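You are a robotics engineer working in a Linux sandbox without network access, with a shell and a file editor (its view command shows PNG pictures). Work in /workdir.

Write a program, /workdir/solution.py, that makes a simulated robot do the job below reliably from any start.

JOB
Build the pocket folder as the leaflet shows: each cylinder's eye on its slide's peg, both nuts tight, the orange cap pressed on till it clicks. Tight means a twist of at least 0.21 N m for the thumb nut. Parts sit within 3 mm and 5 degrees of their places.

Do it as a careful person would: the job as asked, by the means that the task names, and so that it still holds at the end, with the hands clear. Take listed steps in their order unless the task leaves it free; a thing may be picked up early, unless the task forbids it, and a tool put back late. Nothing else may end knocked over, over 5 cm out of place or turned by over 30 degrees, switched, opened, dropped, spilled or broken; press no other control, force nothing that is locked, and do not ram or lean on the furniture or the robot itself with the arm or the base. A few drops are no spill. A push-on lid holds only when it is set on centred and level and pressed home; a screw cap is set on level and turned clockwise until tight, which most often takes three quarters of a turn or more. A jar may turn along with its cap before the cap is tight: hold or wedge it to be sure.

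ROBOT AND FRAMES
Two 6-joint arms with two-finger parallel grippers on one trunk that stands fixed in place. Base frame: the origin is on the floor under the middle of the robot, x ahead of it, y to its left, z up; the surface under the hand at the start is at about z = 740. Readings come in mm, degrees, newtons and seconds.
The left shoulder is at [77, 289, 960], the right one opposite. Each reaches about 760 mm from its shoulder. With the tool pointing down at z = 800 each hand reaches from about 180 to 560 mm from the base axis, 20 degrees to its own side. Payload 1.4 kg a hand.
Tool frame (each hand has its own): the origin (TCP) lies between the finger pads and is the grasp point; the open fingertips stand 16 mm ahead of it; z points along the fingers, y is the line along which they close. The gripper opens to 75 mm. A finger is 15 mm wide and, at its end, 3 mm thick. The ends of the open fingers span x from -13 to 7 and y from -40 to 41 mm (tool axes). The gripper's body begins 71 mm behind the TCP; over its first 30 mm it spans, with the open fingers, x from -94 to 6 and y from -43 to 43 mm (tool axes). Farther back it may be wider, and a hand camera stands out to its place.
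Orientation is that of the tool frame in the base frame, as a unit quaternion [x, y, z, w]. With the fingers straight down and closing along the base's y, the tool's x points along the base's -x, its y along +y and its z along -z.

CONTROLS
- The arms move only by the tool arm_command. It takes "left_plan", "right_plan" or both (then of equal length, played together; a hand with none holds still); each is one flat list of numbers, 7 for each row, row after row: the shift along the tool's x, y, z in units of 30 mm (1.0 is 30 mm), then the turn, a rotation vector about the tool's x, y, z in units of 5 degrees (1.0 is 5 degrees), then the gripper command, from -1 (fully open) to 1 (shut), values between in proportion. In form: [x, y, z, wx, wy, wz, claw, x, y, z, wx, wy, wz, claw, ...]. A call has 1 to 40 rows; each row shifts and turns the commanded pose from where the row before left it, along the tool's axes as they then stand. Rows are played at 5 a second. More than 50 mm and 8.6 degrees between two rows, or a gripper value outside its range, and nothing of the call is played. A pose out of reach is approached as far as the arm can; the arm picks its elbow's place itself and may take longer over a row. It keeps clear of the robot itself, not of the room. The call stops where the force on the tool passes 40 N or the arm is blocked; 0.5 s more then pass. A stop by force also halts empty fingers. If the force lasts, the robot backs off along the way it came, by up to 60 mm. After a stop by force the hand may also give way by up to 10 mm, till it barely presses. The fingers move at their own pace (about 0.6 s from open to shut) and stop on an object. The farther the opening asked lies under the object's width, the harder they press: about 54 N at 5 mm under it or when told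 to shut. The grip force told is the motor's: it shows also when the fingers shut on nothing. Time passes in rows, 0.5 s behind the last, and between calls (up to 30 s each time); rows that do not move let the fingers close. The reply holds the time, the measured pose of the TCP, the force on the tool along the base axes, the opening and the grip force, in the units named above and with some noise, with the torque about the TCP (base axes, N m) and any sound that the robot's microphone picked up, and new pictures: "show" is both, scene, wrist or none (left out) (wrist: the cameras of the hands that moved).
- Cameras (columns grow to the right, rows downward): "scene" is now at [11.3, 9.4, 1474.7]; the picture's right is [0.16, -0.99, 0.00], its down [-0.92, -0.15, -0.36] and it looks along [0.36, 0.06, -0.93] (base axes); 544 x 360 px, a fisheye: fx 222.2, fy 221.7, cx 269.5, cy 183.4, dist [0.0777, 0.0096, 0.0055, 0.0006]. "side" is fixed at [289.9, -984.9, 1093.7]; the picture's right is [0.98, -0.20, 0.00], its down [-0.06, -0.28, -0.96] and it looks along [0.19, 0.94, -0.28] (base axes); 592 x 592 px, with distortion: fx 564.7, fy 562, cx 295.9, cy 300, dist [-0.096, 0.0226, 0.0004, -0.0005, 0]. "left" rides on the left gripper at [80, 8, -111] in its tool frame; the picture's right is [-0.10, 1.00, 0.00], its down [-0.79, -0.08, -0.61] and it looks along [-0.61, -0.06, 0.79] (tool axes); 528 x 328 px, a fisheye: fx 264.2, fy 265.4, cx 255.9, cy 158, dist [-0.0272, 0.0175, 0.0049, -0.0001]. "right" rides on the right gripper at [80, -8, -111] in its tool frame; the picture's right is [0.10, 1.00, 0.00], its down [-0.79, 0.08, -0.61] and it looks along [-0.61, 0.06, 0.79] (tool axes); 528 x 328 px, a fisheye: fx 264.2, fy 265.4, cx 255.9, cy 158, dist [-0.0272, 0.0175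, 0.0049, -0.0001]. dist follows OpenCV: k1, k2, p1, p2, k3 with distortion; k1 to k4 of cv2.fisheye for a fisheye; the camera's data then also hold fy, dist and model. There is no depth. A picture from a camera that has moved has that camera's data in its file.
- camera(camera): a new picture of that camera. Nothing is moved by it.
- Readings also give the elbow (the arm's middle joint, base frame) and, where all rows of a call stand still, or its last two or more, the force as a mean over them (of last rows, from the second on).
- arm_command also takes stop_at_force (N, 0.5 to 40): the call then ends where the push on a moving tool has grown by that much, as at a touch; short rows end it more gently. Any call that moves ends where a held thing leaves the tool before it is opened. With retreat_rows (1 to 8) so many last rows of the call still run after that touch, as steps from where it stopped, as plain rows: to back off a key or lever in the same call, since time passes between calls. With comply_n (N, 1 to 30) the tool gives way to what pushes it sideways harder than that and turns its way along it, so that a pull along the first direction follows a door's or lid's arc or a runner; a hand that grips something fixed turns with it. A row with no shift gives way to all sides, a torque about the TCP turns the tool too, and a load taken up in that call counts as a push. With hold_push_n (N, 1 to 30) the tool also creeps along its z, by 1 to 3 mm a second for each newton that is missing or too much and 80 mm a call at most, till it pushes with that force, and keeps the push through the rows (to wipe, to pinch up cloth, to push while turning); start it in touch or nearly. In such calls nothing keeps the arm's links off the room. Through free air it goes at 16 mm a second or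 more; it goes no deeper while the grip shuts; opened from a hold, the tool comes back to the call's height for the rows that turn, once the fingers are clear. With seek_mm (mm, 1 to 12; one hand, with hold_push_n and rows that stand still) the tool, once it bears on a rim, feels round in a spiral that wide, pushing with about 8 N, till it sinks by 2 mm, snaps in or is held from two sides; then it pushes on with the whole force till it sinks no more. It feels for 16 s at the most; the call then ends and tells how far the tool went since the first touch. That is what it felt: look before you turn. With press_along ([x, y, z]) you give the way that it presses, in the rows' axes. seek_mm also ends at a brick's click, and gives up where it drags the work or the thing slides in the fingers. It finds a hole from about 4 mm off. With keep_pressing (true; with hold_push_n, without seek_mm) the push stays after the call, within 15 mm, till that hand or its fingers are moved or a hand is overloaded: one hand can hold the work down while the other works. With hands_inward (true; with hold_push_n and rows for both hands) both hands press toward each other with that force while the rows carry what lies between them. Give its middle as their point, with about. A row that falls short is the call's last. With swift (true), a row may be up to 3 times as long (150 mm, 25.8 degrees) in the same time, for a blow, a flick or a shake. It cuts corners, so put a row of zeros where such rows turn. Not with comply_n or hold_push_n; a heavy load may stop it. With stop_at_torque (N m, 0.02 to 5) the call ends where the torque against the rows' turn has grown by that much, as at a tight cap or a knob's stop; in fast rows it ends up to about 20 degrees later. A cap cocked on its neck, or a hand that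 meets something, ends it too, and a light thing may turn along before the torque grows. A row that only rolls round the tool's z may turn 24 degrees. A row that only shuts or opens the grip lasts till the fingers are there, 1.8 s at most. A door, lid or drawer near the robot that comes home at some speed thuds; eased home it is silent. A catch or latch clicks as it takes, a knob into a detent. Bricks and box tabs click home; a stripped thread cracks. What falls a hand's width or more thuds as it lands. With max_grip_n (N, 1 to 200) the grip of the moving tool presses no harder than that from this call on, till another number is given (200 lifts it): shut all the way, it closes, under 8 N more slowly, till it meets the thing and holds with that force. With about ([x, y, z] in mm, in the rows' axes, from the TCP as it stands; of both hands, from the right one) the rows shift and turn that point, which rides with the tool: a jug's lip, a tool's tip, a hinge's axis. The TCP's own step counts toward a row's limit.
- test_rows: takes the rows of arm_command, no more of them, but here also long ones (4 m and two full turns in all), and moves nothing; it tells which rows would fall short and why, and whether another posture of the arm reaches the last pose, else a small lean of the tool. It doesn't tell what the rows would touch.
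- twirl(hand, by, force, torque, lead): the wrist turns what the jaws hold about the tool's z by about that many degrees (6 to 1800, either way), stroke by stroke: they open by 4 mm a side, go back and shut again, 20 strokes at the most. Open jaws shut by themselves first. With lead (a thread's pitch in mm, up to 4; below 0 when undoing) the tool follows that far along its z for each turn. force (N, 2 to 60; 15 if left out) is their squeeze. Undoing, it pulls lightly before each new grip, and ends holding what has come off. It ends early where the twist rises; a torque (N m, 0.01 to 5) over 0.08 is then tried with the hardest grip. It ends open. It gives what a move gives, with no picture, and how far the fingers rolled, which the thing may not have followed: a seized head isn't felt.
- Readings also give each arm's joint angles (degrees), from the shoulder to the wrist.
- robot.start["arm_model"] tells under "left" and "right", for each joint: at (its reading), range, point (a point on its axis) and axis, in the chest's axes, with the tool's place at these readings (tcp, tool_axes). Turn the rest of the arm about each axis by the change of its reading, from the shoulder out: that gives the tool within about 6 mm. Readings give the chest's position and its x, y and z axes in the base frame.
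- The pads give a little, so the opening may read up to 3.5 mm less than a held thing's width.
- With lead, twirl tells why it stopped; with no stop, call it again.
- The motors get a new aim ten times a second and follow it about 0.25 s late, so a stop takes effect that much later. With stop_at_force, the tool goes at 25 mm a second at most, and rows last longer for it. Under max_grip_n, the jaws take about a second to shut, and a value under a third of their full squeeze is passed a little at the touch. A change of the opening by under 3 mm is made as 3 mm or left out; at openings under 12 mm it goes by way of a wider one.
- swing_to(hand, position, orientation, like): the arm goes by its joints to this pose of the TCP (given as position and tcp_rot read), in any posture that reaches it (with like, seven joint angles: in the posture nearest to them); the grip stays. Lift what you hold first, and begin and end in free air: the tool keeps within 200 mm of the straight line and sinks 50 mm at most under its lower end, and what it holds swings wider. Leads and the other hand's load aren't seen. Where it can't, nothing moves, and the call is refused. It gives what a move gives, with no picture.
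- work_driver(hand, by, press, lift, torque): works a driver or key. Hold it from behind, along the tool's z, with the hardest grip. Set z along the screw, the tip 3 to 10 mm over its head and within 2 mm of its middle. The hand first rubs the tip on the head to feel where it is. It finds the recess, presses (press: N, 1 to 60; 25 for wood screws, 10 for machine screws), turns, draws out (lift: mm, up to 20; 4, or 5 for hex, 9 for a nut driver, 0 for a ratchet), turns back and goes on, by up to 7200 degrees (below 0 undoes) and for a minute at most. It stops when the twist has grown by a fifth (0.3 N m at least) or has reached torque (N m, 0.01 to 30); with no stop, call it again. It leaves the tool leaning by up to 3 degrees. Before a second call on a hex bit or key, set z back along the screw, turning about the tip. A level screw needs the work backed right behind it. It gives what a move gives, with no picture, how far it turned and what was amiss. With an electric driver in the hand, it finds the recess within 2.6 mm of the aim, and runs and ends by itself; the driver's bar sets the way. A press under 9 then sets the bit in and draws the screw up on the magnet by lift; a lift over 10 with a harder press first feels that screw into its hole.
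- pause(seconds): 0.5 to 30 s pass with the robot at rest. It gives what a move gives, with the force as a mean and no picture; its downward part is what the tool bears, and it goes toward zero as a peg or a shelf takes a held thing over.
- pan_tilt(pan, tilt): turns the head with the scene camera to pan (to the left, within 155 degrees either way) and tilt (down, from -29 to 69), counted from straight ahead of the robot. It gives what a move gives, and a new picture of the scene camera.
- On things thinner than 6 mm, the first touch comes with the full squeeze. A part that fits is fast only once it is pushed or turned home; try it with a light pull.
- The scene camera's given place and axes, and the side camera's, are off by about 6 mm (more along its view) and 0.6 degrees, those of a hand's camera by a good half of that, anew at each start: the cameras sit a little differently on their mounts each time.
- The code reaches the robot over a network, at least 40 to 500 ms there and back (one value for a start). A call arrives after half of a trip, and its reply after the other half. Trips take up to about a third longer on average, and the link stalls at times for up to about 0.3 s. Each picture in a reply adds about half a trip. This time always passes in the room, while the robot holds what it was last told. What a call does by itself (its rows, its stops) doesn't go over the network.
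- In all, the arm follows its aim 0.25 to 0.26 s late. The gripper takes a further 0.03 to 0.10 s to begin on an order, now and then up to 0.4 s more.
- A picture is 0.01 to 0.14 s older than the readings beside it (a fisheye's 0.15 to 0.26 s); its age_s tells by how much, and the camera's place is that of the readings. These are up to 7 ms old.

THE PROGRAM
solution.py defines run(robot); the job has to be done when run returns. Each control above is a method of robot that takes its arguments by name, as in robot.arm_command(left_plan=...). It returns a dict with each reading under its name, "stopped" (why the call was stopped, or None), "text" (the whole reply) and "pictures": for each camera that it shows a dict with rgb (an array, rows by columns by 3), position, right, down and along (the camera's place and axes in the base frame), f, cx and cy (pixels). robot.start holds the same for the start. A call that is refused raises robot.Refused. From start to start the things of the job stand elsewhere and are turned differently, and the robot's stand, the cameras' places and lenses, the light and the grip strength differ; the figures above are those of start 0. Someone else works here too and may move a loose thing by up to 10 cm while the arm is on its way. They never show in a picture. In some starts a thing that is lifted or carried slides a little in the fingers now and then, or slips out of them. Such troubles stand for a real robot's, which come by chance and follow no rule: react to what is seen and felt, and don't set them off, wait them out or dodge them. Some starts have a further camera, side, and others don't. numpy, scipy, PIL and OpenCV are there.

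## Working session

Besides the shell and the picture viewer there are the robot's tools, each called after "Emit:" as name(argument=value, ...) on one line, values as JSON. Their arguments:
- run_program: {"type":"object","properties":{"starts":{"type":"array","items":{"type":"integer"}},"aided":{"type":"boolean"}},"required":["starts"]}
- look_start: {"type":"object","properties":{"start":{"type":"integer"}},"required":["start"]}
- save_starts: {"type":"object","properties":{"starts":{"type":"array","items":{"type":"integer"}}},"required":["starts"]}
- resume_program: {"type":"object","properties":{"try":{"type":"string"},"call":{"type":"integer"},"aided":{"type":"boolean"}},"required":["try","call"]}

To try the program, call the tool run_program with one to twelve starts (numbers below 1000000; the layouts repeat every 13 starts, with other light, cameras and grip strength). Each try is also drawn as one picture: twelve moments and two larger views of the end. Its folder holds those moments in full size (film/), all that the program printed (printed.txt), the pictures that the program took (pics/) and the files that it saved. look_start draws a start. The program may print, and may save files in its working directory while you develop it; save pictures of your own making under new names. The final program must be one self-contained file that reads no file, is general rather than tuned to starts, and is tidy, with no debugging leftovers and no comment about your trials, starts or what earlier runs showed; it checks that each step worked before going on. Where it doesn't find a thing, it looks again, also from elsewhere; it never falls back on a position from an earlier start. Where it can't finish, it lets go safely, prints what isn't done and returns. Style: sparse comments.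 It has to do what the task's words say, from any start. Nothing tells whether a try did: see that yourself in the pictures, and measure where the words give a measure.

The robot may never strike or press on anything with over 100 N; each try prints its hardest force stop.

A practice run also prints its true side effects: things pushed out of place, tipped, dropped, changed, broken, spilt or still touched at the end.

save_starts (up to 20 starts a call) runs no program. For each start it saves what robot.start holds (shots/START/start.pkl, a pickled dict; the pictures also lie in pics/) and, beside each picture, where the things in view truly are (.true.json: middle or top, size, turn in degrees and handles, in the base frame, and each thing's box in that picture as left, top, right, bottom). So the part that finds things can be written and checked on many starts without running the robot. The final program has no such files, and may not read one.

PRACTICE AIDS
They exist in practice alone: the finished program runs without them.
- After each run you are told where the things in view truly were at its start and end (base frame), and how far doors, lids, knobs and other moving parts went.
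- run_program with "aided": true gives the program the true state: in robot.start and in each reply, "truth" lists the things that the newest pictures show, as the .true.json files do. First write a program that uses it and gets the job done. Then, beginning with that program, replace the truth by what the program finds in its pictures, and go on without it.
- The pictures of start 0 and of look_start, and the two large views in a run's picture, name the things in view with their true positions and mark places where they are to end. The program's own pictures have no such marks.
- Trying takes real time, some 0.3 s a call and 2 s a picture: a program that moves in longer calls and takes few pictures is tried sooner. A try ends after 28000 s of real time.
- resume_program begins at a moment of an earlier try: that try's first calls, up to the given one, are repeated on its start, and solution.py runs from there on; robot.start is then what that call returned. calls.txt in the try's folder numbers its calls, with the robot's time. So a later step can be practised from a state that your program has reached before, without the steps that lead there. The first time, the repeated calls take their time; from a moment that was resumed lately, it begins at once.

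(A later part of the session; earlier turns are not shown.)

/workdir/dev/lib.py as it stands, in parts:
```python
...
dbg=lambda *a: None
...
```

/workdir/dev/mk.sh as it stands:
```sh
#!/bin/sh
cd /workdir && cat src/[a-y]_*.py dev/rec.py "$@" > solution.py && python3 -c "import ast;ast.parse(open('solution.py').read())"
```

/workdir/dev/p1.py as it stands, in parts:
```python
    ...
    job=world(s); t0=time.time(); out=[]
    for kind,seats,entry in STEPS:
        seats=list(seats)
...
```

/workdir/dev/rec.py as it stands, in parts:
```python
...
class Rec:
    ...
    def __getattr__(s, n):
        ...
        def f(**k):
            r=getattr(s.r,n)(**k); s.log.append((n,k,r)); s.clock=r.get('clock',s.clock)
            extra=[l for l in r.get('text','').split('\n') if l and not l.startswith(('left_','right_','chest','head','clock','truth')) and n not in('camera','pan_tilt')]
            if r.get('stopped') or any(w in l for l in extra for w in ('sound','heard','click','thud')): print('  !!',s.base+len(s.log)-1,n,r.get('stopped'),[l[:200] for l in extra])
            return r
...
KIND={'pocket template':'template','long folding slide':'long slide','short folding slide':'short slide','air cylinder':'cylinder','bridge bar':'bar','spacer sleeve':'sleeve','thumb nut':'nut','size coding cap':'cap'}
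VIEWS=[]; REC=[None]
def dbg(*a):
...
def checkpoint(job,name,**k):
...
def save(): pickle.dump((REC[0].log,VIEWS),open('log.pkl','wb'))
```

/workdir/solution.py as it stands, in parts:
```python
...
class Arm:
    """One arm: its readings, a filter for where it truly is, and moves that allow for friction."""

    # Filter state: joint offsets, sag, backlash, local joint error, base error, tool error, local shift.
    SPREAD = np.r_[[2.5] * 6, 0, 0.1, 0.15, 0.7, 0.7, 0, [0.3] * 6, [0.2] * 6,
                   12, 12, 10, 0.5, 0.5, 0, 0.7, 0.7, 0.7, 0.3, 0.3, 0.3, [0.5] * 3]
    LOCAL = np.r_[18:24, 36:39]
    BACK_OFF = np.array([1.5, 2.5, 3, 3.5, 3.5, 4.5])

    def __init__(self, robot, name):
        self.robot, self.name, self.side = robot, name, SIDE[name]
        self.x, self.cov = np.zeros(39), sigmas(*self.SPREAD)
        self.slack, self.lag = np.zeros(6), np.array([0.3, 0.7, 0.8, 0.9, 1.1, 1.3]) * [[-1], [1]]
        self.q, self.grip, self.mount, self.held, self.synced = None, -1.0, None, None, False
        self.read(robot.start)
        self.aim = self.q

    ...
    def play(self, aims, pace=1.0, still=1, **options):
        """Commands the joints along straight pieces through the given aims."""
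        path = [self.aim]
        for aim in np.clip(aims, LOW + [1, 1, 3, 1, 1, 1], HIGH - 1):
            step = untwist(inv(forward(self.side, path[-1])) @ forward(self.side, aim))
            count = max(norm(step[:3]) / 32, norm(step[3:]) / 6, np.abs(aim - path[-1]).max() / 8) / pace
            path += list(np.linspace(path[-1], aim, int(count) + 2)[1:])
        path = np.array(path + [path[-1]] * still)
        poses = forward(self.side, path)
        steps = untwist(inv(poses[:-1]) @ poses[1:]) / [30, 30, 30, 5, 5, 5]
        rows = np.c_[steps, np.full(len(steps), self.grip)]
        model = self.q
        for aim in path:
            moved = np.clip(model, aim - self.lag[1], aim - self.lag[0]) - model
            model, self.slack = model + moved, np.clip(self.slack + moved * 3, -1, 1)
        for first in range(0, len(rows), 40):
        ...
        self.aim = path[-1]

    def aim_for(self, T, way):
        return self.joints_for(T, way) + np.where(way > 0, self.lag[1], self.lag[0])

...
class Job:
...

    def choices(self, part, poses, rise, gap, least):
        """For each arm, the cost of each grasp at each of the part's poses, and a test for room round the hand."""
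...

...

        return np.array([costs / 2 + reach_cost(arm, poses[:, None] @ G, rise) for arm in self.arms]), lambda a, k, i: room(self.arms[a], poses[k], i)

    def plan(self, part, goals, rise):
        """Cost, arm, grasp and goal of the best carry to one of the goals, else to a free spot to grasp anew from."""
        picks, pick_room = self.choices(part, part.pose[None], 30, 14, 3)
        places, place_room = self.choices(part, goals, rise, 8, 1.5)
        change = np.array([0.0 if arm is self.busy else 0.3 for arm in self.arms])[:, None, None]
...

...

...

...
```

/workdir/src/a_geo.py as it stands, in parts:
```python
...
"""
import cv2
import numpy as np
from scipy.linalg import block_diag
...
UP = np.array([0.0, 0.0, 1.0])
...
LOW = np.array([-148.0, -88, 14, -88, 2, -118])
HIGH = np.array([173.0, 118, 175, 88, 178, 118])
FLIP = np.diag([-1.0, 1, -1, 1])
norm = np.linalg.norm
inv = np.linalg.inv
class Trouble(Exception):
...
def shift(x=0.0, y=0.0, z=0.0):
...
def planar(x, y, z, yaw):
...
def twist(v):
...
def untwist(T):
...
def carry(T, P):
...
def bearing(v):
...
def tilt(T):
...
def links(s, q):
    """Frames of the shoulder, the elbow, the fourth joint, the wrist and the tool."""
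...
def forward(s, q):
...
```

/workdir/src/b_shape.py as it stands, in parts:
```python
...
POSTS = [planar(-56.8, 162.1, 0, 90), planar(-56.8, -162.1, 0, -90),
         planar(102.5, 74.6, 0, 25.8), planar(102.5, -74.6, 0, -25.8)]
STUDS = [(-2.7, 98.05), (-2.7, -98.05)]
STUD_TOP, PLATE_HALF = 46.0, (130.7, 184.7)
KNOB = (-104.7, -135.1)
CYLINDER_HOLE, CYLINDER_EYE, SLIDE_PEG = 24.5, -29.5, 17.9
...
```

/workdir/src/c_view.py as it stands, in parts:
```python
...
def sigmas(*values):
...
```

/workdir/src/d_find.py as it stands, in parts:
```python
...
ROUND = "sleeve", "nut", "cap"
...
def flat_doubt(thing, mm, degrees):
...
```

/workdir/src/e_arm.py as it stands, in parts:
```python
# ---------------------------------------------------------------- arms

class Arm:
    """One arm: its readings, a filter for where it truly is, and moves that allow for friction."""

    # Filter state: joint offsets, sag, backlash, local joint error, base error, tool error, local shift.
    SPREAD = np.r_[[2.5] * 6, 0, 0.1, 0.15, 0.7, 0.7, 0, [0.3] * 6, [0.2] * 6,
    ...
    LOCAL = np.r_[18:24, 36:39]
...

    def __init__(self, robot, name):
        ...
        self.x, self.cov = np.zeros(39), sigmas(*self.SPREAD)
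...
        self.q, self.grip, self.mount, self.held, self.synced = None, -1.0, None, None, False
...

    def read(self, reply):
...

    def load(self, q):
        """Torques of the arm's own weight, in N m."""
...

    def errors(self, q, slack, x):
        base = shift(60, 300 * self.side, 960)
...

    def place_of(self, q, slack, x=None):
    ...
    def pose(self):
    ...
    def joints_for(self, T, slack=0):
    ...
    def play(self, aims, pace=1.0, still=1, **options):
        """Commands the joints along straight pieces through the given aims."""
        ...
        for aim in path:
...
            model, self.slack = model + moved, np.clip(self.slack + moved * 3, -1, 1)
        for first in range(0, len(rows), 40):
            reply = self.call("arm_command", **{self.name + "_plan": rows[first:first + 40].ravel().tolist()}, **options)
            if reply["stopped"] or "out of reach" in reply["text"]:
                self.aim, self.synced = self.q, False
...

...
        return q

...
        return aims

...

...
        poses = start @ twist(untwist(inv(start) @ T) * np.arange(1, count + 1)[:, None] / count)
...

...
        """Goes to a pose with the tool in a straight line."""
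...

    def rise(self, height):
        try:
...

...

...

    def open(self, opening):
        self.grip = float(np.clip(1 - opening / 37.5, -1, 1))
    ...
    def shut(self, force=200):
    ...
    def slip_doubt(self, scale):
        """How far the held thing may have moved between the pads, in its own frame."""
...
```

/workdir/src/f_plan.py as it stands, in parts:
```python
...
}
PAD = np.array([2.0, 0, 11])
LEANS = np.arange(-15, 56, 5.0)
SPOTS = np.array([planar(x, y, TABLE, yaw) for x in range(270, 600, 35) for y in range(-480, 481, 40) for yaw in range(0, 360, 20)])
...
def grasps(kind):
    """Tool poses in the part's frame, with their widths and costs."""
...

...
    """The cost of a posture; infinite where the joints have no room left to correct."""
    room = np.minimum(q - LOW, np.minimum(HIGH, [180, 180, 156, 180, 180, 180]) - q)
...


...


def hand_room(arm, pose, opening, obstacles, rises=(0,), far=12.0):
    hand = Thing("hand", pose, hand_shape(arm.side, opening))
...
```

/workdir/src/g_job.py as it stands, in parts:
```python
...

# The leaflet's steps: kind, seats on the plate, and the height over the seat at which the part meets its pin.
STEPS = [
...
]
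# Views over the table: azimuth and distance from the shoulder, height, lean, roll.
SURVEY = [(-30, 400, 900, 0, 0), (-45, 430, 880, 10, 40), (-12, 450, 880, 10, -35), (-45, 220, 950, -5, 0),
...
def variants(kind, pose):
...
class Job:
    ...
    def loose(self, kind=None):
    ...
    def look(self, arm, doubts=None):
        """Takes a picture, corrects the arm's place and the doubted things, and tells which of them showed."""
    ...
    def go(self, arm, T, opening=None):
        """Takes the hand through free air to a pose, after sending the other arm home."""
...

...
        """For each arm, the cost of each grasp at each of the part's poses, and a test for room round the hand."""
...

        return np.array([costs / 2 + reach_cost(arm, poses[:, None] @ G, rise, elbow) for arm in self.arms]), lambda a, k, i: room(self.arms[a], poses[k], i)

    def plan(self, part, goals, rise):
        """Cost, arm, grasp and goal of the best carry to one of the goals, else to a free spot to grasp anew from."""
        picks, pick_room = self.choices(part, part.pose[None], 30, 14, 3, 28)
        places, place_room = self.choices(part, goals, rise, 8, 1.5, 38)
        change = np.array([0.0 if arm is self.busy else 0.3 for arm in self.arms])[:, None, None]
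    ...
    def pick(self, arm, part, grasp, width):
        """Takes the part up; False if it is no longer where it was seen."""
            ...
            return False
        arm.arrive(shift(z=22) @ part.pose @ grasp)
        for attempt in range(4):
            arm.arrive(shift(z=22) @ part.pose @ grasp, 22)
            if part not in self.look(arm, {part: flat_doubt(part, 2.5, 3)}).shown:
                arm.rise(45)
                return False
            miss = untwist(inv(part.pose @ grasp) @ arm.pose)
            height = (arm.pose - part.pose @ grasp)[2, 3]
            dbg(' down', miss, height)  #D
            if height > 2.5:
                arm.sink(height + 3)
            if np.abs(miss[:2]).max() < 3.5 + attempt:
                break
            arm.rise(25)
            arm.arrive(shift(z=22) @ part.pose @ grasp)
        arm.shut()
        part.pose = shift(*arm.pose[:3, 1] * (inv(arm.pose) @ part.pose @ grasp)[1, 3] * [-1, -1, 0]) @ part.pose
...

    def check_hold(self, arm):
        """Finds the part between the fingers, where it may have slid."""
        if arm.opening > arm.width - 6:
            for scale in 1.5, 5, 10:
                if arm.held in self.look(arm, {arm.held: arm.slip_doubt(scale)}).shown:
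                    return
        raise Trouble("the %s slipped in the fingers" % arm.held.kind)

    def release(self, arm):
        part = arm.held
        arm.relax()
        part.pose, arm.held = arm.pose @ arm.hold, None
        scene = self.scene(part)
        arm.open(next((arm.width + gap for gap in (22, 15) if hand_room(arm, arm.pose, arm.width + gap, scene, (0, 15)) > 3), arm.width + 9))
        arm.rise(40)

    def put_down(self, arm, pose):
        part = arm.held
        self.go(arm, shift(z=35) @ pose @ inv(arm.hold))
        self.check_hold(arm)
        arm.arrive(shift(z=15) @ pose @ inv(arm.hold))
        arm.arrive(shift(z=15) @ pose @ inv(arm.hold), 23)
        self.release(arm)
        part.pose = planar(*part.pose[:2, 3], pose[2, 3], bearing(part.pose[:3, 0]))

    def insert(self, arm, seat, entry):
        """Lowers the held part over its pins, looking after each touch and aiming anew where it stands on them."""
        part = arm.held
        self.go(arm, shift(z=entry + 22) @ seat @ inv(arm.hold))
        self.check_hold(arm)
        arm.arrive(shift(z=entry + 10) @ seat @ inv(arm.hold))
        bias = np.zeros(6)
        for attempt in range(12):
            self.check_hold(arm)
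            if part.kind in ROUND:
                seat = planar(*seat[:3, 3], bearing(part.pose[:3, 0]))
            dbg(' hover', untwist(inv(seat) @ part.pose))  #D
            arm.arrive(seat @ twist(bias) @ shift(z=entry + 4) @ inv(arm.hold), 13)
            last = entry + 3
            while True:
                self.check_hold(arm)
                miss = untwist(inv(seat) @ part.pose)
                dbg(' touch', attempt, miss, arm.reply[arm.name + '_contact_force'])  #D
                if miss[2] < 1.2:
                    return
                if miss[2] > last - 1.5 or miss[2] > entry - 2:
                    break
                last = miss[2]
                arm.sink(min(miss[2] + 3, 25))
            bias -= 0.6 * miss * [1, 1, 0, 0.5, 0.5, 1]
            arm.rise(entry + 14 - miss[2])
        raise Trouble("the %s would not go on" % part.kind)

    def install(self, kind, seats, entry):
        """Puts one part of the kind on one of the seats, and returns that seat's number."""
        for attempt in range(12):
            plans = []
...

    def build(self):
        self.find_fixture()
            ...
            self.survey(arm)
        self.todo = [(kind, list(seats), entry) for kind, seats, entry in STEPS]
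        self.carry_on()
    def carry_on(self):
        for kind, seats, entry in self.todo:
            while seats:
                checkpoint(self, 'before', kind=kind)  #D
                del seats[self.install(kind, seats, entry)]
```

```bash
cd /workdir; python3 - <<'E'
import re
p='src/e_arm.py'; s=open(p).read()
s=s.replace('''    BACK_OFF = np.array([1.5, 2.5, 3, 3.5, 3.5, 4.5])
''','''    # Friction holds a joint while its aim lies within BAND of it. WAY is the direction in which it arrives.
    BAND = np.array([0.4, 1.6, 0.85, 0.9, 0.75, 0.6])
    WAY = np.array([1, 1, 1, -1, 1, 1])
    BACK_OFF = np.array([0.7, 2.0, 1.0, 1.5, 1.4, 1.4])
    SHOULDER = np.eye(6)[1]
''')
s=s.replace('''self.slack, self.lag = np.zeros(6), np.array([0.3, 0.7, 0.8, 0.9, 1.1, 1.3]) * [[-1], [1]]''','''self.slack, self.bias = np.zeros(6), np.array([0, -0.3, -0.2, 0, 0, 0])''')
s=s.replace('''np.clip(model, aim - self.lag[1], aim - self.lag[0]) - model''','''np.clip(model, aim - self.bias - self.BAND, aim - self.bias + self.BAND) - model''')
a=s.index('    def aim_for('); b=s.index('    def open(')
s=s[:a]+'''    def reachable(self, T):
        q = self.joints_for(T, self.WAY)
        if (q < LOW + [1, 1, 6, 1, 1, 1]).any() or (q > HIGH - 1).any():
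            raise Trouble("a pose is out of the %s arm's reach" % self.name)
        return q

    def aims(self, path):
        """The aims that draw the joints along a path against their friction."""
        offset, last, aims = self.aim - self.q, self.q, []
        for q in path:
            moving = np.abs(q - last) > 0.2
            offset = np.where(moving, self.bias + self.BAND * np.sign(q - last), offset)
            last = np.where(moving, q, last)
            aims.append(q + offset)
        return aims

    def move(self, T, via=()):
        self.play(self.aims(list(via) + [self.reachable(T)]), still=2)

    def line(self, start, T):
        count = int(norm(T[:3, 3] - start[:3, 3]) / 6) + 1
        poses = start @ twist(untwist(inv(start) @ T) * np.arange(1, count + 1)[:, None] / count)
        return self.reachable(poses) + self.joints_for(start, self.slack) - self.joints_for(start, self.WAY)

    def glide(self, T, **options):
        """Goes to a pose with the tool in a straight line."""
        self.play(self.aims(self.line(self.pose, T)), 0.5, **options)

    def rise(self, height):
        try:
            path = self.line(self.pose, shift(z=height) @ self.pose)
        except Trouble:
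            path = [self.raised(self.q, height)]
        self.play(self.aims(path), 0.5)

    def raised(self, q, height):
        """The joints after a turn of the shoulder alone that lifts the tool by so much."""
        z = forward(self.side, np.array([q, q - self.SHOULDER]))[:, 2, 3]
        return q - self.SHOULDER * height / (z[1] - z[0])

    def arrive(self, q, gain):
        """Backs every joint off and comes down on q, so that friction and backlash repeat."""
        aim, back = q + self.bias + self.WAY * self.BAND, self.WAY * self.BACK_OFF
        start = aim - back - 2 * self.WAY * self.BAND
        ramp = [np.where(self.SHOULDER, *shares) for shares in ((1, 0.7), (0.65, 0.25), (0.3, 0), (0, 0))]
        self.play([np.where(self.SHOULDER, start, self.aim), start, start] + [aim - back * share for share in ramp], 1.4)
        self.bias = self.bias + gain * np.clip(q - self.q, -1.5, 1.5)

    def landing(self, T):
        """The joints at which a turn of the shoulder alone brings the tool to the height of the pose."""
        return self.raised(self.q, (T - self.pose)[2, 3])

    def landing_miss(self, T, points):
        return norm((carry(self.place_of(self.landing(T), self.slack), points) - carry(T, points))[:, :2], axis=1).max()

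    def poise(self, T, height, points, tolerance):
        """Hovers so that the shoulder alone will land the points (tool frame) where the pose has them."""
        for attempt in range(12):
            self.arrive(self.raised(self.reachable(T), height), 0.4 if attempt else 0.7)
            dbg('    poise', round(self.landing_miss(T, points), 2), self.raised(self.reachable(T), height) - self.q)  #D
            if self.landing_miss(T, points) < tolerance * (1 + attempt / 8):
                return

    def land(self, T, depth):
        """Lands on the pose by the shoulder alone, and goes on straight down."""
        touch = self.landing(shift(z=-1) @ T)
        self.play([], still=0) if False else None
        offset = self.bias + self.WAY * self.BAND * np.where(self.SHOULDER, 1, 0.5)
        below = self.line(self.place_of(touch, self.slack), shift(z=-depth) @ T)
        self.play(list(np.linspace(self.q, touch, 4)[1:] + offset) + self.aims(below), 0.5)

    def relax(self):
        self.play([self.q + self.bias])

'''+s[b:]
s=s.replace("        self.play([], still=0) if False else None\n","")
open(p,'w').write(s)

p='src/f_plan.py'; s=open(p).read()
a=s.index('def strain('); b=s.index('def hand_room(')
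s=s[:a]+'''def strain(q, elbow):
    """The cost of a posture; infinite where the joints have no room left to correct."""
    room = np.minimum(q - LOW, np.minimum(HIGH, [180, 180, 156, 180, 180, 180]) - q)
    cost = (np.maximum(1 - room / 25, 0) ** 2).sum(-1) * 2 + (np.maximum(60 - q[..., 2], 0) / 12) ** 2
    return np.where((room.min(-1) < 6) | (q[..., 2] < elbow), np.inf, cost)


def reach_cost(arm, poses, rise, elbow=30):
    return np.maximum(strain(arm.joints_for(poses), elbow), strain(arm.joints_for(shift(z=rise) @ poses), elbow))


'''+s[b:]
open(p,'w').write(s)

p='src/g_job.py'; s=open(p).read()
s=s.replace("def choices(self, part, poses, rise, gap, least):","def choices(self, part, poses, rise, gap, least, elbow):").replace("poses[:, None] @ G, rise)","poses[:, None] @ G, rise, elbow)")
s=s.replace("self.choices(part, part.pose[None], 30, 14, 3)","self.choices(part, part.pose[None], 30, 14, 3, 28)").replace("self.choices(part, goals, rise, 8, 1.5)","self.choices(part, goals, rise, 8, 1.5, 38)")
open(p,'w').write(s)
E
cd dev; sed -i 's/entry+30/entry+10/' p1.py; timeout 560 python3 p1.py 0 1 2 3 4 5 6 7 8 9 10 11 12
```

```text
0 27s teml25:2 lonl45:3 lon*l55:10 lonl10:1 shor35:8 sho*l30:10 shol40:3 cyll0:1 cylr5:1 cylr50:5 cyl*r30:13 cylr50:6 sler20:2 sler40:3 barr45:4 nutr20:2 nutr40:3 capr0:1
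1 32s teml0:1 lonl0:2 lon*l55:15 lonl0:1 shol10:1 shol15:3 cyll0:1 cylr5:1 cyl*l5:8 cyll25:2 cyl*r15:9 cyll30:3 slel15:1 slel20:2 barr50:5 nutr50:4 nutr55:8 capr0:1
2 27s temr35:3 lonl15:2 lon*l0:8 lonr0:1 shol45:4 sho*l15:9 shor15:2 cylr5:1 cylr20:2 cylr30:2 cyl*r55:15 cylr35:4 sler20:2 sler20:2 barr10:2 nutr0:1 nutr30:2 capr20:2
3 21s teml30:2 lonl10:2 lonl50:9 shol40:3 sho*l0:9 shor40:3 cylr0:1 cylr50:4 cyl*r20:11 cylr50:5 [cyl FAR 600] [cyl FAR 550] cyl*r0:11 cylr50:5 sler20:2 [sle FAR 718] sler50:4 barr15:5 nutr20:2 nutr40:3 capr45:3
4 21s teml10:2 lonl10:1 lon*l40:11 lonr20:2 shol30:3 sho*l55:17 shol30:4 cyll0:1 cylr10:2 cyl*l0:9 cyll45:3 cyl*r40:11 cyll45:4 sler30:3 slel50:4 bar*r0:10 barl15:3 nutr30:3 [nut FAR 735] nutr55:6 capr30:2
5 31s teml5:3 lonl5:1 [lon FAR 718] lon*l55:18 lonr15:2 shol30:3 sho*l30:12 shor45:4 cylr10:1 cyll45:4 cyl*r50:11 cyll0:1 [cyl FAR 742] [cyl FAR 692] cyl*r55:13 cyll45:4 slel5:1 sler50:4 bar*r0:10 barl15:3 nutl5:1 nutl30:2 capr45:4
6 27s teml25:2 lonl10:1 [lon FAR 728] lonl50:8 shol50:5 sho*l25:10 shor35:3 cylr0:1 cyll25:3 cyl*r15:11 cylr45:4 [cyl FAR 645] [cyl FAR 595] [cyl FAR 545] cyl*r0:10 cylr50:4 sler10:1 sler40:3 barr40:3 nutr10:1 nutr35:3 capr20:2
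7 19s tem*l30:10 teml20:2 lonl10:1 lonl35:3 shol40:3 shor40:4 cyll0:1 cylr5:2 cyl*r40:12 cyll50:6 cyl*r55:13 cyll50:6 slel30:2 MISSING barr50:5 nutr25:2 nutr55:12 capr25:3
8 34s teml15:2 lonl30:2 lon*l25:10 lonr0:1 sho*l0:9 shor25:2 sho*l0:8 shol30:2 cylr0:1 cyll45:4 cyl*r0:9 cyll0:1 [cyl FAR 656] cyl*r45:12 cylr40:3 sler0:1 sler35:2 barr15:4 nutr0:1 nutr35:3 capr0:1
9 31s tem*l0:10 temr5:3 lonl0:1 lonl50:6 shol30:2 sho*l25:9 shor25:2 cylr0:1 cyll0:1 cyl*r0:9 cylr40:3 [cyl FAR 568] cyl*r10:10 cylr45:3 sler0:1 slel5:2 barr30:5 nutr0:1 nutr40:3 capr45:4
10 27s teml25:3 lonl10:1 lon*l55:13 lonr5:2 shol40:3 sho*l5:9 shor40:3 cylr0:1 cyll10:2 cyl*r0:11 cylr50:5 cyl*r35:13 cylr50:7 sler20:2 slel20:2 barr45:4 nutr20:2 [nut FAR 729] nutr55:5 [cap FAR 719] capr50:4
11 24s temr10:2 lonl15:2 lonl55:6 shol45:3 [sho FAR 718] sho*l50:12 shor30:2 cylr0:1 cyll5:1 cylr40:3 cylr45:3 sler5:1 sler30:2 barr15:2 nutr5:1 nutr35:3 capr20:2
12 20s temr20:4 lonl45:4 lon*l55:13 lonl10:1 shol40:3 [sho FAR 594] shol45:5 cyll0:1 cylr0:1 cylr50:6 cyl*r25:12 cylr50:6 sler25:2 [sle FAR 727] sler55:5 barr45:4 nutr20:2 nutr40:3 capr10:1
```

```bash
cd /workdir; python3 - <<'E'
p='src/g_job.py'; s=open(p).read()
a=s.index('# The leaflet'); b=s.index('# Views over')
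s=s[:a]+'''SLIDE_SEATS = [post @ shift(CYLINDER_EYE - CYLINDER_HOLE - SLIDE_PEG) for post in POSTS]
# The leaflet's steps: the seats on the plate, the height over them at which a part meets its pins, and where on the part.
STEPS = {
    "template": ([planar(-41.7, 0, 0, -90)], 8.3, [(38, -46), (-38, -46)]),
    "long slide": (SLIDE_SEATS[:2], 5.6, [(-8, 0), (24, 0)]),
    "short slide": (SLIDE_SEATS[2:], 5.6, [(-8, 0), (24, 0)]),
    "cylinder": ([post @ shift(-CYLINDER_HOLE) for post in POSTS], 19.4, [(CYLINDER_HOLE, 0), (CYLINDER_EYE, 0)]),
    "sleeve": ([shift(x, y) for x, y in STUDS], STUD_TOP, [(0, 0)]),
    "bar": ([planar(STUDS[0][0], 0, 21.4, 90)], STUD_TOP - 21.4, [(98, 0), (-98, 0)]),
    "nut": ([shift(x, y, 30.8) for x, y in STUDS], STUD_TOP - 30.8, [(0, 0)]),
    "cap": ([shift(*KNOB)], 9.5, [(0, 0)]),
}
# Where to aim, in turn, when a part that looks lined up stands on its pin.
SEARCH = [(0, 0), (0, 0)] + [(r * np.cos(a), r * np.sin(a)) for r, a in zip(np.linspace(0.7, 2.2, 16), np.arange(16) * 2.4)]
'''+s[b:]
a=s.index('        arm.arrive(shift(z=22) @ part.pose @ grasp)\n        for attempt'); b=s.index('        arm.shut()')
s=s[:a]+'''        for attempt in range(4):
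            arm.hover(shift(z=22) @ part.pose @ grasp)
            arm.glide(part.pose @ grasp)
            if part not in self.look(arm, {part: flat_doubt(part, 2.5, 3)}).shown:
                arm.rise(45)
                return False
            miss = untwist(inv(part.pose @ grasp) @ arm.pose)
            height = (arm.pose - part.pose @ grasp)[2, 3]
            dbg(' down', miss, height)  #D
            if np.abs(miss[:2]).max() < 3.5 + attempt:
                if height > 2:
                    arm.glide(shift(z=-height - 1) @ arm.pose)
                break
            arm.rise(25)
'''+s[b:]
a=s.index('    def check_hold('); b=s.index('    def release(')
s=s[:a]+'''    def check_hold(self, arm):
        """Finds the part between the fingers, where it may have slid."""
        if arm.opening > arm.width - 6:
            for scale in 0.5, 3, 9:
                before = arm.hold
                view = self.look(arm, {arm.held: arm.slip_doubt(scale)})
                if arm.held in view.shown and np.abs(untwist(inv(before) @ arm.hold)).max() < 2 * scale:
                    return untwist(inv(before) @ arm.hold)
        raise Trouble("the %s slipped in the fingers" % arm.held.kind)

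'''+s[b:]
a=s.index('    def put_down('); b=s.index('    def build(')
s=s[:a]+'''    def put_down(self, arm, pose):
        part = arm.held
        self.go(arm, shift(z=35) @ pose @ inv(arm.hold))
        self.check_hold(arm)
        arm.hover(shift(z=15) @ pose @ inv(arm.hold))
        arm.glide(shift(z=-6) @ pose @ inv(arm.hold))
        self.release(arm)
        part.pose = planar(*part.pose[:2, 3], pose[2, 3], bearing(part.pose[:3, 0]))

    def line_up(self, arm, pose, pins):
        """Hovers with the held part about to land on the pose, as a picture confirms."""
        for attempt in range(5):
            arm.poise(pose @ inv(arm.hold), 9, carry(arm.hold, pins), 0.45)
            self.check_hold(arm)
            dbg(' lined', round(arm.landing_miss(pose @ inv(arm.hold), carry(arm.hold, pins)), 2), untwist(inv(pose) @ arm.held.pose))  #D
            if arm.landing_miss(pose @ inv(arm.hold), carry(arm.hold, pins)) < 0.7 + 0.1 * attempt:
                return

    def insert(self, arm, seat):
        """Lowers the held part over its pins, looking after each touch and aiming anew where it stands on them."""
        part = arm.held
        _, entry, pins = STEPS[part.kind]
        pins = np.c_[pins, np.zeros(len(pins))]
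        self.go(arm, shift(z=entry + 25) @ seat @ inv(arm.hold))
        self.check_hold(arm)
        for offset in SEARCH:
            above = shift(*offset, entry) @ seat
            self.line_up(arm, above, pins)
            arm.land(above @ inv(arm.hold), 9)
            last, press = entry - 1, 3
            while True:
                self.check_hold(arm)
                height = (part.pose - seat)[2, 3]
                dbg(' touch', np.round(offset, 1), untwist(inv(seat) @ part.pose), arm.reply[arm.name + '_contact_force'])  #D
                if height < 1.3:
                    return
                if height > last - 1.5:
                    if height > entry - 2.5 or press > 3:
                        break
                    press = 9
                last = height
                arm.glide(shift(z=-press) @ seat @ inv(arm.hold) if height < 12 else shift(z=height - 22) @ seat @ inv(arm.hold))
            arm.rise(entry + 8 - height)
        raise Trouble("the %s would not go on" % part.kind)

    def install(self, kind, seats):
        """Puts one part of the kind on one of the seats, and returns that seat's number."""
        for attempt in range(12):
            plans = []
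            for part in sorted(self.loose(kind), key=lambda p: -p.quality)[:len(seats)]:
                goals = np.vstack([variants(kind, self.plate.pose @ seat) for seat in seats])
                plans.append((part,) + self.plan(part, goals, STEPS[kind][1] + 10))
            part, cost, arm, index, goal, direct = min(plans, key=lambda plan: plan[1])
            G, widths, _ = grasps(kind)
            dbg('PLAN', kind, part.middle, round(cost, 1), arm and arm.name, direct, *(arm and (tilt(G[index] @ FLIP).round(), arm.joints_for(part.pose @ G[index]).round(), arm.joints_for(goal @ G[index]).round()) or ()))  #D
            if np.isinf(cost):
                raise Trouble("the %s is out of reach" % kind)
            if not self.pick(arm, part, G[index], widths[index]):
                continue
            if not direct:
                self.put_down(arm, goal)
                continue
            checkpoint(self, 'held', kind=kind, goal=goal)  #D
            self.insert(arm, goal)
            self.release(arm)
            part.seat = goal
            self.look(arm, {part: sigmas(1, 1, 1, 1, 1, 0 if kind in ROUND else 1)})
            dbg('SEATED', kind, untwist(inv(goal) @ part.pose))  #D
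            return int(np.argmin([norm((self.plate.pose @ seat - goal)[:3, 3]) for seat in seats]))
        raise Trouble("the %s could not be taken" % kind)

'''+s[b:]
s=s.replace("self.todo = [(kind, list(seats), entry) for kind, seats, entry in STEPS]","self.todo = {kind: list(step[0]) for kind, step in STEPS.items()}")
s=s.replace("for kind, seats, entry in self.todo:","for kind, seats in self.todo.items():").replace("self.install(kind, seats, entry)]","self.install(kind, seats)]")
s=s.replace("""                checkpoint(self, 'before', kind=kind)  #D
""","""                checkpoint(self, 'before', kind=kind)  #D
                if kind == STOP[0]: return  #D
""")
open(p,'w').write(s)
p='src/e_arm.py'; s=open(p).read()
s=s.replace('''    def landing(self, T):''','''    def hover(self, T):
        for attempt in range(3):
            self.arrive(self.reachable(T), 0.4 if attempt else 0.7)
            if norm((self.pose - T)[:2, 3]) < 2:
                return

    def landing(self, T):''')
open(p,'w').write(s)
p='dev/rec.py'; s=open(p).read()
s=s.replace("VIEWS=[]; REC=[None]","VIEWS=[]; REC=[None]; STOP=[None]")
open(p,'w').write(s)
p='dev/p1.py'; s=open(p).read()
s=s.replace("for kind,seats,entry in STEPS:","for kind,(seats,entry,_) in STEPS.items():")
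open(p,'w').write(s)
E
cat > dev/full.py <<'E'
def run(robot):
    REC[0]=Rec(robot); STOP[0]='nut'
    try: Job(REC[0]).build()
    finally: save()
E
dev/mk.sh dev/full.py
```

```text
(no output)
```

Emit:
run_program(starts=[0], aided=true)

```text
start 0: the program crashed; ended at 106 s after 59 calls; force stops 0; side effects: none; picture: runs/016_start0/film.png
truly, at the start (base frame, mm): pocket template middle [343.0, 268.0, 750.0], turned -33.0 degrees; long folding slide middle [743.0, 339.0, 752.0], turned 6.0 degrees; air cylinder middle [342.0, -87.0, 757.0], turned 45.0 degrees; long folding slide middle [549.0, 427.0, 752.0], turned -39.0 degrees; air cylinder middle [276.0, -184.0, 757.0], turned 155.0 degrees; short folding slide middle [641.0, 251.0, 752.0], turned 156.0 degrees; air cylinder middle [656.0, -282.0, 757.0], turned 174.0 degrees; short folding slide middle [345.0, 63.0, 752.0], turned 153.0 degrees; air cylinder middle [637.0, -361.0, 757.0], turned -17.0 degrees; bridge bar middle [552.0, -477.0, 745.0], turned 8.0 degrees; spacer sleeve middle [621.0, -221.0, 751.0], turned 31.0 degrees; spacer sleeve middle [412.0, -367.0, 751.0], turned 113.0 degrees; thumb nut middle [430.0, -244.0, 747.0], turned -54.0 degrees; thumb nut middle [555.0, -284.0, 747.0], turned 123.0 degrees; size coding cap middle [505.0, -344.0, 752.0], turned -51.0 degrees
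truly, at the end (base frame, mm): pocket template middle [507.0, -21.0, 762.0], turned -90.0 degrees; long folding slide middle [743.0, 339.0, 752.0], turned 6.0 degrees; air cylinder middle [342.0, -87.0, 757.0], turned 45.0 degrees; long folding slide middle [549.0, 427.0, 752.0], turned -39.0 degrees; air cylinder middle [276.0, -184.0, 757.0], turned 155.0 degrees; short folding slide middle [641.0, 251.0, 752.0], turned 156.0 degrees; air cylinder middle [656.0, -282.0, 757.0], turned 174.0 degrees; short folding slide middle [345.0, 63.0, 752.0], turned 153.0 degrees; air cylinder middle [637.0, -361.0, 757.0], turned -17.0 degrees; bridge bar middle [552.0, -477.0, 745.0], turned 8.0 degrees; spacer sleeve middle [621.0, -221.0, 751.0], turned 31.0 degrees; spacer sleeve middle [412.0, -367.0, 751.0], turned 113.0 degrees; thumb nut middle [430.0, -244.0, 747.0], turned -54.0 degrees; thumb nut middle [555.0, -284.0, 747.0], turned 123.0 degrees; size coding cap middle [505.0, -344.0, 752.0], turned -51.0 degrees; leaflet middle [827.0, -154.0, 873.0], turned -91.0 degrees
 0.21]
CHECKPOINT 40 held template 70s
   look 17 #42 74s l [ 1.1 -1.9 -0.4  0.1 -0.2  0.3] pla:0.83/560 tem:0.94/180 [-0.  -0.   0.   0.1 -0.1 -0.1]
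    poise 8.43 [ 0.18 -0.23 -0.97 -1.12  0.93  0.17]
    poise 3.27 [ 0.01 -0.73 -0.12 -0.68  0.19  0.05]
    poise 2.72 [-0.07 -0.32 -0.1  -0.56 -0.01 -0.04]
    poise 1.45 [ 0.01 -0.19 -0.18 -0.19  0.07 -0.03]
    poise 1.03 [-0.02 -0.32 -0.09 -0.17  0.01 -0.05]
    poise 0.9 [-0.02  0.07  0.   -0.18  0.11 -0.02]
    poise 1.37 [ 0.03 -0.1  -0.18 -0.09  0.09  0.19]
    poise 0.43 [ 0.06 -0.13  0.1  -0.18  0.08 -0.05]
   look 18 #51 94s l [ 0.5 -0.2  0.8 -0.1  0.2 -0. ] pla:0.84/514 tem:0.92/180 [ 0.  -0.1  0.  -0.2 -0.  -0. ]
 lined 1.48 [ 0.6   3.1   8.24  0.45 -0.56  0.22]
    poise 0.74 [-0.04  0.01  0.22 -0.06 -0.16 -0.14]
    poise 0.76 [-0.05 -0.18  0.03 -0.15 -0.17  0.14]
    poise 0.56 [-0.05 -0.26  0.14 -0.17  0.01  0.02]
   look 19 #55 101s l [-0.2 -0.2  0.2  0.   0.  -0.1] pla:0.84/524 tem:0.93/180 [-0.  0. -0.  0.  0.  0.]
 lined 0.54 [ 2.18  1.79  7.1   0.53 -0.43 -0.02]
   look 20 #57 103s l [-0.3 -0.  -0.   0.   0.   0. ] pla:0.86/575 tem:0.83/172 [-0.1 -0.1  0.   0.1 -0.   0. ]
 touch [0 0] [ 0.41  0.3   0.86 -0.    0.18  0.06] [0.4, -0.5, 0.1]
Traceback (most recent call last):
  File "solution.py", line 1334, in run
    try: Job(REC[0]).build()
         ~~~~~~~~~~~~~~~~~^^
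  File "solution.py", line 1276, in build
    self.carry_on()
    ~~~~~~~~~~~~~^^
  File "solution.py", line 1283, in carry_on
    del seats[self.install(kind, seats)]
              ~~~~~~~~~~~~^^^^^^^^^^^^^
  File "solution.py", line 1264, in install
    self.release(arm)
    ~~~~~~~~~~~~^^^^^
  File "solution.py", line 1197, in release
    arm.open(next((arm.width + gap for gap in (22, 15) if hand_room(arm, arm.pose, arm.width + gap, scene, (0, 15)) > 3), arm.width + 9))
    ~~~~~~~~^^^^^^^^^^^^^^^^^^^^^^^^^^^^^^^^^^^^^^^^^^^^^^^^^^^^^^^^^^^^^^^^^^^^^^^^^^^^^^^^^^^^^^^^^^^^^^^^^^^^^^^^^^^^^^^^^^^^^^^^^^^^^
  File "solution.py", line 849, in open
    self.play([self.aim], still=1)
    ~~~~~~~~~^^^^^^^^^^^^^^^^^^^^^
  File "solution.py", line 765, in play
    raise Trouble("the %s arm fell short: %s" % (self.name, reply["stopped"] or "out of reach"))
<run_path>.Trouble: the left arm fell short: out of reach
```

```bash
cd /workdir/dev; python3 j1.py 016 left 40 60 | cut -c1-250; python3 - <<'E'
import pickle
L,V=pickle.load(open('/workdir/runs/016_start0/log.pkl','rb'))
print(L[-1][1]); print(L[-1][2]['text'][-900:])
E
```

```text
40 8 q [ 16.4  16.6 134.5  23.4 118.2  69.3] aim-q [ 0.1  -1.83 -1.54  0.74  0.68 -0.25] cmd-read [13.31 -2.21 13.78] [-0.8, 0.6, -7.8]
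41 16 q [ 38.8  58.3  62.1  41.2 106.9  32.5] aim-q [-0.02  0.   -2.05 -0.35 -0.06 -0.68] cmd-read [ 9.92 -7.61 10.95] [-7.3, 6.5, -3.4]
43 8 q [ 38.3  58.9  63.2  37.7 106.8  32.8] aim-q [ 0.46  0.87 -0.56 -1.91  1.63  0.61] cmd-read [ 6.42 -4.71 -2.65] [-1.1, 3.0, 2.4]
44 9 q [ 38.5  59.4  62.3  37.2 107.5  32.9] aim-q [ 0.39  0.2  -0.33 -2.2   1.58  0.63] cmd-read [ 8.45 -6.28  2.95] [0.3, 1.3, -0.5]
45 9 q [ 38.6  59.   62.3  37.1 107.7  33. ] aim-q [ 0.29  0.31 -0.37 -2.37  1.46  0.54] cmd-read [ 8.99 -6.17  2.22] [-1.1, 1.6, -0.4]
46 9 q [ 38.5  58.9  62.4  36.7 107.6  33. ] aim-q [ 0.36  0.28 -0.51 -2.2   1.55  0.52] cmd-read [ 8.83 -6.38  2.77] [1.3, -1.6, -0.5]
47 9 q [ 38.5  59.   62.3  36.7 107.7  33. ] aim-q [ 0.37  0.11 -0.48 -2.27  1.48  0.51] cmd-read [ 9.47 -6.71  4.66] [-0.4, 0.8, -1.7]
48 9 q [ 38.5  58.6  62.2  36.7 107.6  33. ] aim-q [ 0.36  0.38 -0.42 -2.34  1.58  0.49] cmd-read [ 9.07 -5.97  2.13] [1.4, 0.1, 0.1]
49 9 q [ 38.5  58.8  62.4  36.6 107.6  32.8] aim-q [ 0.35  0.2  -0.61 -2.32  1.63  0.68] cmd-read [ 9.93 -7.23  4.35] [-0.2, 0.3, -1.1]
50 9 q [ 38.4  58.8  62.1  36.7 107.6  33. ] aim-q [ 0.47  0.17 -0.39 -2.45  1.66  0.56] cmd-read [ 9.44 -7.1   4.07] [-1.0, 2.5, -0.7]
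52 9 q [ 38.7  58.5  62.3  36.3 107.9  33.1] aim-q [ 0.33  0.26 -0.23 -2.39  1.45  0.39] cmd-read [ 8.38 -6.14  2.35] [1.9, -1.3, -1.2]
53 9 q [ 38.7  58.7  62.5  36.4 107.9  32.8] aim-q [ 0.3   0.06 -0.27 -2.53  1.33  0.59] cmd-read [ 9.43 -7.07  4.25] [-2.4, 1.5, -2.3]
54 9 q [ 38.7  58.8  62.4  36.4 107.7  32.9] aim-q [ 0.28 -0.11 -0.16 -2.6   1.47  0.55] cmd-read [ 9.83 -6.65  5.17] [-0.1, 0.7, -0.8]
56 6 q [ 38.7  60.4  62.4  35.5 107.8  32.8] aim-q [ 0.24 -0.06  0.51 -3.15  1.36  0.61] cmd-read [ 9.1  -6.1   2.28] [0.4, -0.5, 0.1]
58 2 q [ 38.5  60.4  62.3  35.6 107.8  32.8] aim-q [ 0.09 -1.51 -0.95 -1.67  0.71 -0.03] cmd-read [14.01 -9.   21.49] [-3.4, 3.9, -4.6]
59 2 q [ 38.5  60.5  62.3  35.7 107.8  32.8] aim-q [ 0.09 -1.61 -0.95 -1.77  0.71 -0.03] cmd-read [14.51 -9.4  22.09] [-4.7, 3.8, 0.2]
{'left_plan': [3.789561257387201e-15, 0.0, -1.8947806286936005e-15, 9.469307440002232e-19, -1.4648269784249826e-16, -3.4469154454104593e-17, 0.013333333333333308, 3.789561257387201e-15, 0.0, -1.8947806286936005e-15, 9.469307440002232e-19, -1.4648269784249826e-16, -3.4469154454104593e-17, 0.013333333333333308]}
t_mean force: [-2.74, 2.15, -0.47]
left_ft_torque: [-0.02, -0.02, 0.01]
left_grip_width: 36.7
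left_finger_force: 0.0
left_joint angles: [38.5, 60.5, 0.0, 62.3, 35.7, 107.8, 32.8]
left_elbow: [255.0, 144.1, 1090.1]
left hand out of reach, approached as far as the arm can: row 1 (row 1: the arm can't take that pose from this posture; short by 0.0 mm and 4.0 degrees)
right_position: [281.5, -512.3, 954.0]
right_tcp_rot: [0.31, 0.95, -0.012, 0.026]
right_contact_force: [3.3, -2.4, 1.8]
right_mean force: [3.96, -1.96, 1.32]
right_ft_torque: [-0.01, -0.07, -0.03]
right_grip_width: 74.9
right_finger_force: 0.1
right_joint angles: [-42.8, 14.2, 0.0, 93.9, 68.5, 90.0, -6.7]
right_elbow: [122.1, -357.9, 1216.0]
left joints allow a turn about the tool's z of: [150.0, -80.0]
chest position: [0.2, 0.1, 960.2]
chest axes: [[1.0, 0.0, 0.0], [0.0, 1.0, 0.0], [0.0, 0.0, 1.0]]
head pan, tilt: [-0.1, 58.0]
```

```bash
cd /workdir; python3 - <<'E'
p='src/e_arm.py'; s=open(p).read()
a=s.index('    def load(self, q):'); b=s.index('    def errors(')
s=s[:a]+'''    def load(self, q, own=1.0):
        """Torques of the arm's own weight and of the held part, in N m."""
        shoulder, elbow, fourth, wrist, tool = links(self.side, q)
        at = [T[..., :3, 3] for T in (shoulder, elbow, fourth, wrist)] + [(tool @ [-44, 0, -96, 1])[..., :3]]
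        masses = [(1.5, (at[0] + at[1]) / 2), (1.0, (at[1] + at[2]) / 2), (0.45, at[2]), (0.4, at[3]), (0.7, at[4])]
        masses = [(own * m, c) for m, c in masses] + [(MASS[self.held.kind] if self.held else 0, (tool @ np.r_[PAD, 1])[..., :3])]
        torques = np.zeros(np.shape(q))
        axes = [shoulder[..., :3, 1]] * 3 + [wrist[..., :3, 0] * self.side]
        for j, (axis, first) in enumerate(zip(axes, (0, 1, 3, 4))):
            torques[..., j + 1] = sum(m * (np.cross(c - at[j], -UP) * axis).sum(-1) for m, c in masses[first:]) * 0.00981
        return torques

    def idle(self, q):
        """The aim that leaves the joints in the middle of their friction."""
        return q + self.bias - self.load(q, 0) / self.STIFFNESS

'''+s[b:]
s=s.replace('''    SHOULDER = np.eye(6)[1]
''','''    SHOULDER = np.eye(6)[1]
    STIFFNESS = np.array([1.4, 1.4, 1.0, 0.28, 0.25, 0.25])
''')
s=s.replace('''            moved = np.clip(model, aim - self.bias - self.BAND, aim - self.bias + self.BAND) - model
''','''            moved = np.clip(0, aim - self.idle(model) - self.BAND, aim - self.idle(model) + self.BAND)
''')
s=s.replace('''            if reply["stopped"] or "out of reach" in reply["text"]:''','''            if reply["stopped"] or any(float(mm) > 3 for mm in re.findall(r"short by ([\\d.]+) mm", reply["text"])):''')
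s=s.replace('''        offset, last, aims = self.aim - self.q, self.q, []
        for q in path:
            moving = np.abs(q - last) > 0.2
            offset = np.where(moving, self.bias + self.BAND * np.sign(q - last), offset)
            last = np.where(moving, q, last)
            aims.append(q + offset)
''','''        pull, last, aims = np.clip(self.aim - self.idle(self.q), -self.BAND, self.BAND), self.q, []
        for q in path:
            moving = np.abs(q - last) > 0.2
            pull, last = np.where(moving, self.BAND * np.sign(q - last), pull), np.where(moving, q, last)
            aims.append(self.idle(q) + pull)
''')
s=s.replace("aim, back = q + self.bias + self.WAY * self.BAND,","aim, back = self.idle(q) + self.WAY * self.BAND,")
s=s.replace("0.4 if attempt else 0.7","0.5 if attempt else 0.9")
s=s.replace('''        offset = self.bias + self.WAY * self.BAND * np.where(self.SHOULDER, 1, 0.5)
''','''        pull = self.WAY * self.BAND * np.where(self.SHOULDER, 1, 0.5)
''').replace("list(np.linspace(self.q, touch, 4)[1:] + offset)","list(self.idle(np.linspace(self.q, touch, 4)[1:]) + pull)")
s=s.replace("self.play([self.q + self.bias])","self.play([self.idle(self.q)])")
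s=s.replace("# ---------------------------------------------------------------- arms\n",'''# ---------------------------------------------------------------- arms

MASS = {"template": 0.33, "long slide": 0.15, "short slide": 0.12, "cylinder": 0.08, "sleeve": 0, "bar": 0.15, "nut": 0, "cap": 0}
PAD = np.array([2.0, 0, 11])

''')
open(p,'w').write(s)
p='src/f_plan.py'; s=open(p).read()
s=s.replace("PAD = np.array([2.0, 0, 11])\n","")
open(p,'w').write(s)
p='src/a_geo.py'; s=open(p).read()
s=s.replace("import cv2\n","import re\n\nimport cv2\n")
open(p,'w').write(s)
p='src/g_job.py'; s=open(p).read()
s=s.replace('''        arm.relax()
        part.pose, arm.held = arm.pose @ arm.hold, None
''','''        part.pose, arm.held = arm.pose @ arm.hold, None
        arm.relax()
''')
open(p,'w').write(s)
p='dev/rec.py'; s=open(p).read()
s=s.replace("for w in ('sound','heard','click','thud')","for w in ('sound','heard','click','thud','short by')")
open(p,'w').write(s)
E
dev/mk.sh dev/full.py
```

```text
(no output)
```

Emit:
run_program(starts=[0], aided=true)

```text
start 0: the program crashed; ended at 511 s after 303 calls; force stops 0; side effects: pf slide3 is still touched; picture: runs/017_start0/film.png
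truly, at the start (base frame, mm): pocket template middle [343.0, 268.0, 750.0], turned -33.0 degrees; long folding slide middle [743.0, 339.0, 752.0], turned 6.0 degrees; air cylinder middle [342.0, -87.0, 757.0], turned 45.0 degrees; long folding slide middle [549.0, 427.0, 752.0], turned -39.0 degrees; air cylinder middle [276.0, -184.0, 757.0], turned 155.0 degrees; short folding slide middle [641.0, 251.0, 752.0], turned 156.0 degrees; air cylinder middle [656.0, -282.0, 757.0], turned 174.0 degrees; short folding slide middle [345.0, 63.0, 752.0], turned 153.0 degrees; air cylinder middle [637.0, -361.0, 757.0], turned -17.0 degrees; bridge bar middle [552.0, -477.0, 745.0], turned 8.0 degrees; spacer sleeve middle [621.0, -221.0, 751.0], turned 31.0 degrees; spacer sleeve middle [412.0, -367.0, 751.0], turned 113.0 degrees; thumb nut middle [430.0, -244.0, 747.0], turned -54.0 degrees; thumb nut middle [555.0, -284.0, 747.0], turned 123.0 degrees; size coding cap middle [505.0, -344.0, 752.0], turned -51.0 degrees
truly, at the end (base frame, mm): pocket template middle [506.0, -20.0, 762.0], turned -90.0 degrees; long folding slide middle [491.0, 70.0, 764.0], turned 90.0 degrees; air cylinder middle [342.0, -87.0, 757.0], turned 45.0 degrees; long folding slide middle [491.0, -110.0, 764.0], turned -89.0 degrees; air cylinder middle [276.0, -184.0, 757.0], turned 155.0 degrees; short folding slide middle [641.0, 251.0, 752.0], turned 156.0 degrees; air cylinder middle [656.0, -282.0, 757.0], turned 174.0 degrees; short folding slide middle [586.0, -65.0, 776.0], turned -25.0 degrees; air cylinder middle [637.0, -361.0, 757.0], turned -17.0 degrees; bridge bar middle [552.0, -477.0, 745.0], turned 8.0 degrees; spacer sleeve middle [621.0, -221.0, 751.0], turned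 31.0 degrees; spacer sleeve middle [412.0, -367.0, 751.0], turned 113.0 degrees; thumb nut middle [430.0, -244.0, 747.0], turned -54.0 degrees; thumb nut middle [555.0, -284.0, 747.0], turned 123.0 degrees; size coding cap middle [505.0, -344.0, 752.0], turned -51.0 degrees; leaflet middle [827.0, -154.0, 873.0], turned -91.0 degrees
2  0.2]
 lined 0.7 [ 1.93  3.87 12.11  1.26 -1.    0.25]
   look 86 #284 482s r [-0.5  0.2  0.7  0.  -0.1  0.1] pla:0.77/329 sho:0.94/100 [-0.   0.1  0.1 -0.   0.3  0.2]
 touch [ 2.  -0.4] [ 2.96  1.98  6.09  0.42 -0.37  0.3 ] [-12.3, -7.9, 2.1]
    poise 0.07 [-0.03  0.1  -0.62  0.48 -0.08  0.17]
   look 87 #287 486s r [ 0.5 -0.7 -0.5  0.   0.1 -0.1] pla:0.74/362 sho:0.93/100 [-0.1 -0.   0.   0.1  0.   0.1]
 lined 1.31 [ 0.46  2.73  6.51  0.6  -0.54  0.48]
    poise 0.63 [ 0.06 -0.29 -0.02 -0.13  0.3  -0.09]
    poise 1.1 [-0.1  -0.36 -0.01  0.2  -0.11  0.  ]
    poise 1.1 [ 0.08  0.38  0.43 -0.12  0.06 -0.02]
    poise 0.53 [-0.06  0.79 -1.05  0.67 -0.18  0.2 ]
   look 88 #292 496s r [ 0.  -0.   0.2 -0.1 -0.   0. ] pla:0.82/343 sho:0.92/100 [ 0.  -0.  -0.  -0.  -0.1 -0.1]
 lined 0.61 [ 2.44  2.79 11.66  0.85 -1.03  0.05]
   look 89 #294 498s r [-0.4  0.1  0.1  0.1 -0.  -0. ] pla:0.77/353 sho:0.95/96 [-0.1  0.1  0.1 -0.1  0.2 -0.2]
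 touch [-1.2  1.7] [-2.09  0.36  3.43 -0.31 -0.07 -0.28] [-4.1, -3.2, 3.6]
    poise 0.43 [-0.01  0.3  -0.2   0.25 -0.06  0.22]
   look 90 #297 502s r [ 0.5 -0.2 -0.4 -0.   0.1 -0.1] pla:0.81/330 sho:0.90/100 [ 0.  -0.2 -0.  -0.  -0.2 -0.1]
 lined 0.77 [ 2.1   3.81 10.84  0.84 -1.    0.21]
    poise 0.91 [-0.02 -0.29  0.58 -0.26 -0.02 -0.15]
    poise 0.49 [ 0.07 -0.51  0.35 -0.43  0.2  -0.33]
   look 91 #300 507s r [-0.3  0.3  0.5 -0.1 -0.1  0. ] pla:0.76/341 sho:0.92/100 [-0.1  0.   0.   0.   0.2  0.1]
 lined 0.78 [ 1.35  0.99  5.53  0.58  0.06 -0.26]
   look 92 #302 509s r [ 0.2  0.2 -0.2  0.   0.   0.1] pla:0.74/339 sho:0.95/99 [ 0.   0.1 -0.   0.   0.1  0. ]
 touch [-0.3 -2.2] [ 2.23 -0.73  6.01  0.21 -0.22  0.18] [0.7, -0.2, 2.8]
Traceback (most recent call last):
  File "solution.py", line 1344, in run
    try: Job(REC[0]).build()
         ~~~~~~~~~~~~~~~~~^^
  File "solution.py", line 1286, in build
    self.carry_on()
    ~~~~~~~~~~~~~^^
  File "solution.py", line 1293, in carry_on
    del seats[self.install(kind, seats)]
              ~~~~~~~~~~~~^^^^^^^^^^^^^
  File "solution.py", line 1273, in install
    self.insert(arm, goal)
    ~~~~~~~~~~~^^^^^^^^^^^
  File "solution.py", line 1253, in insert
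    raise Trouble("the %s would not go on" % part.kind)
<run_path>.Trouble: the short slide would not go on
```

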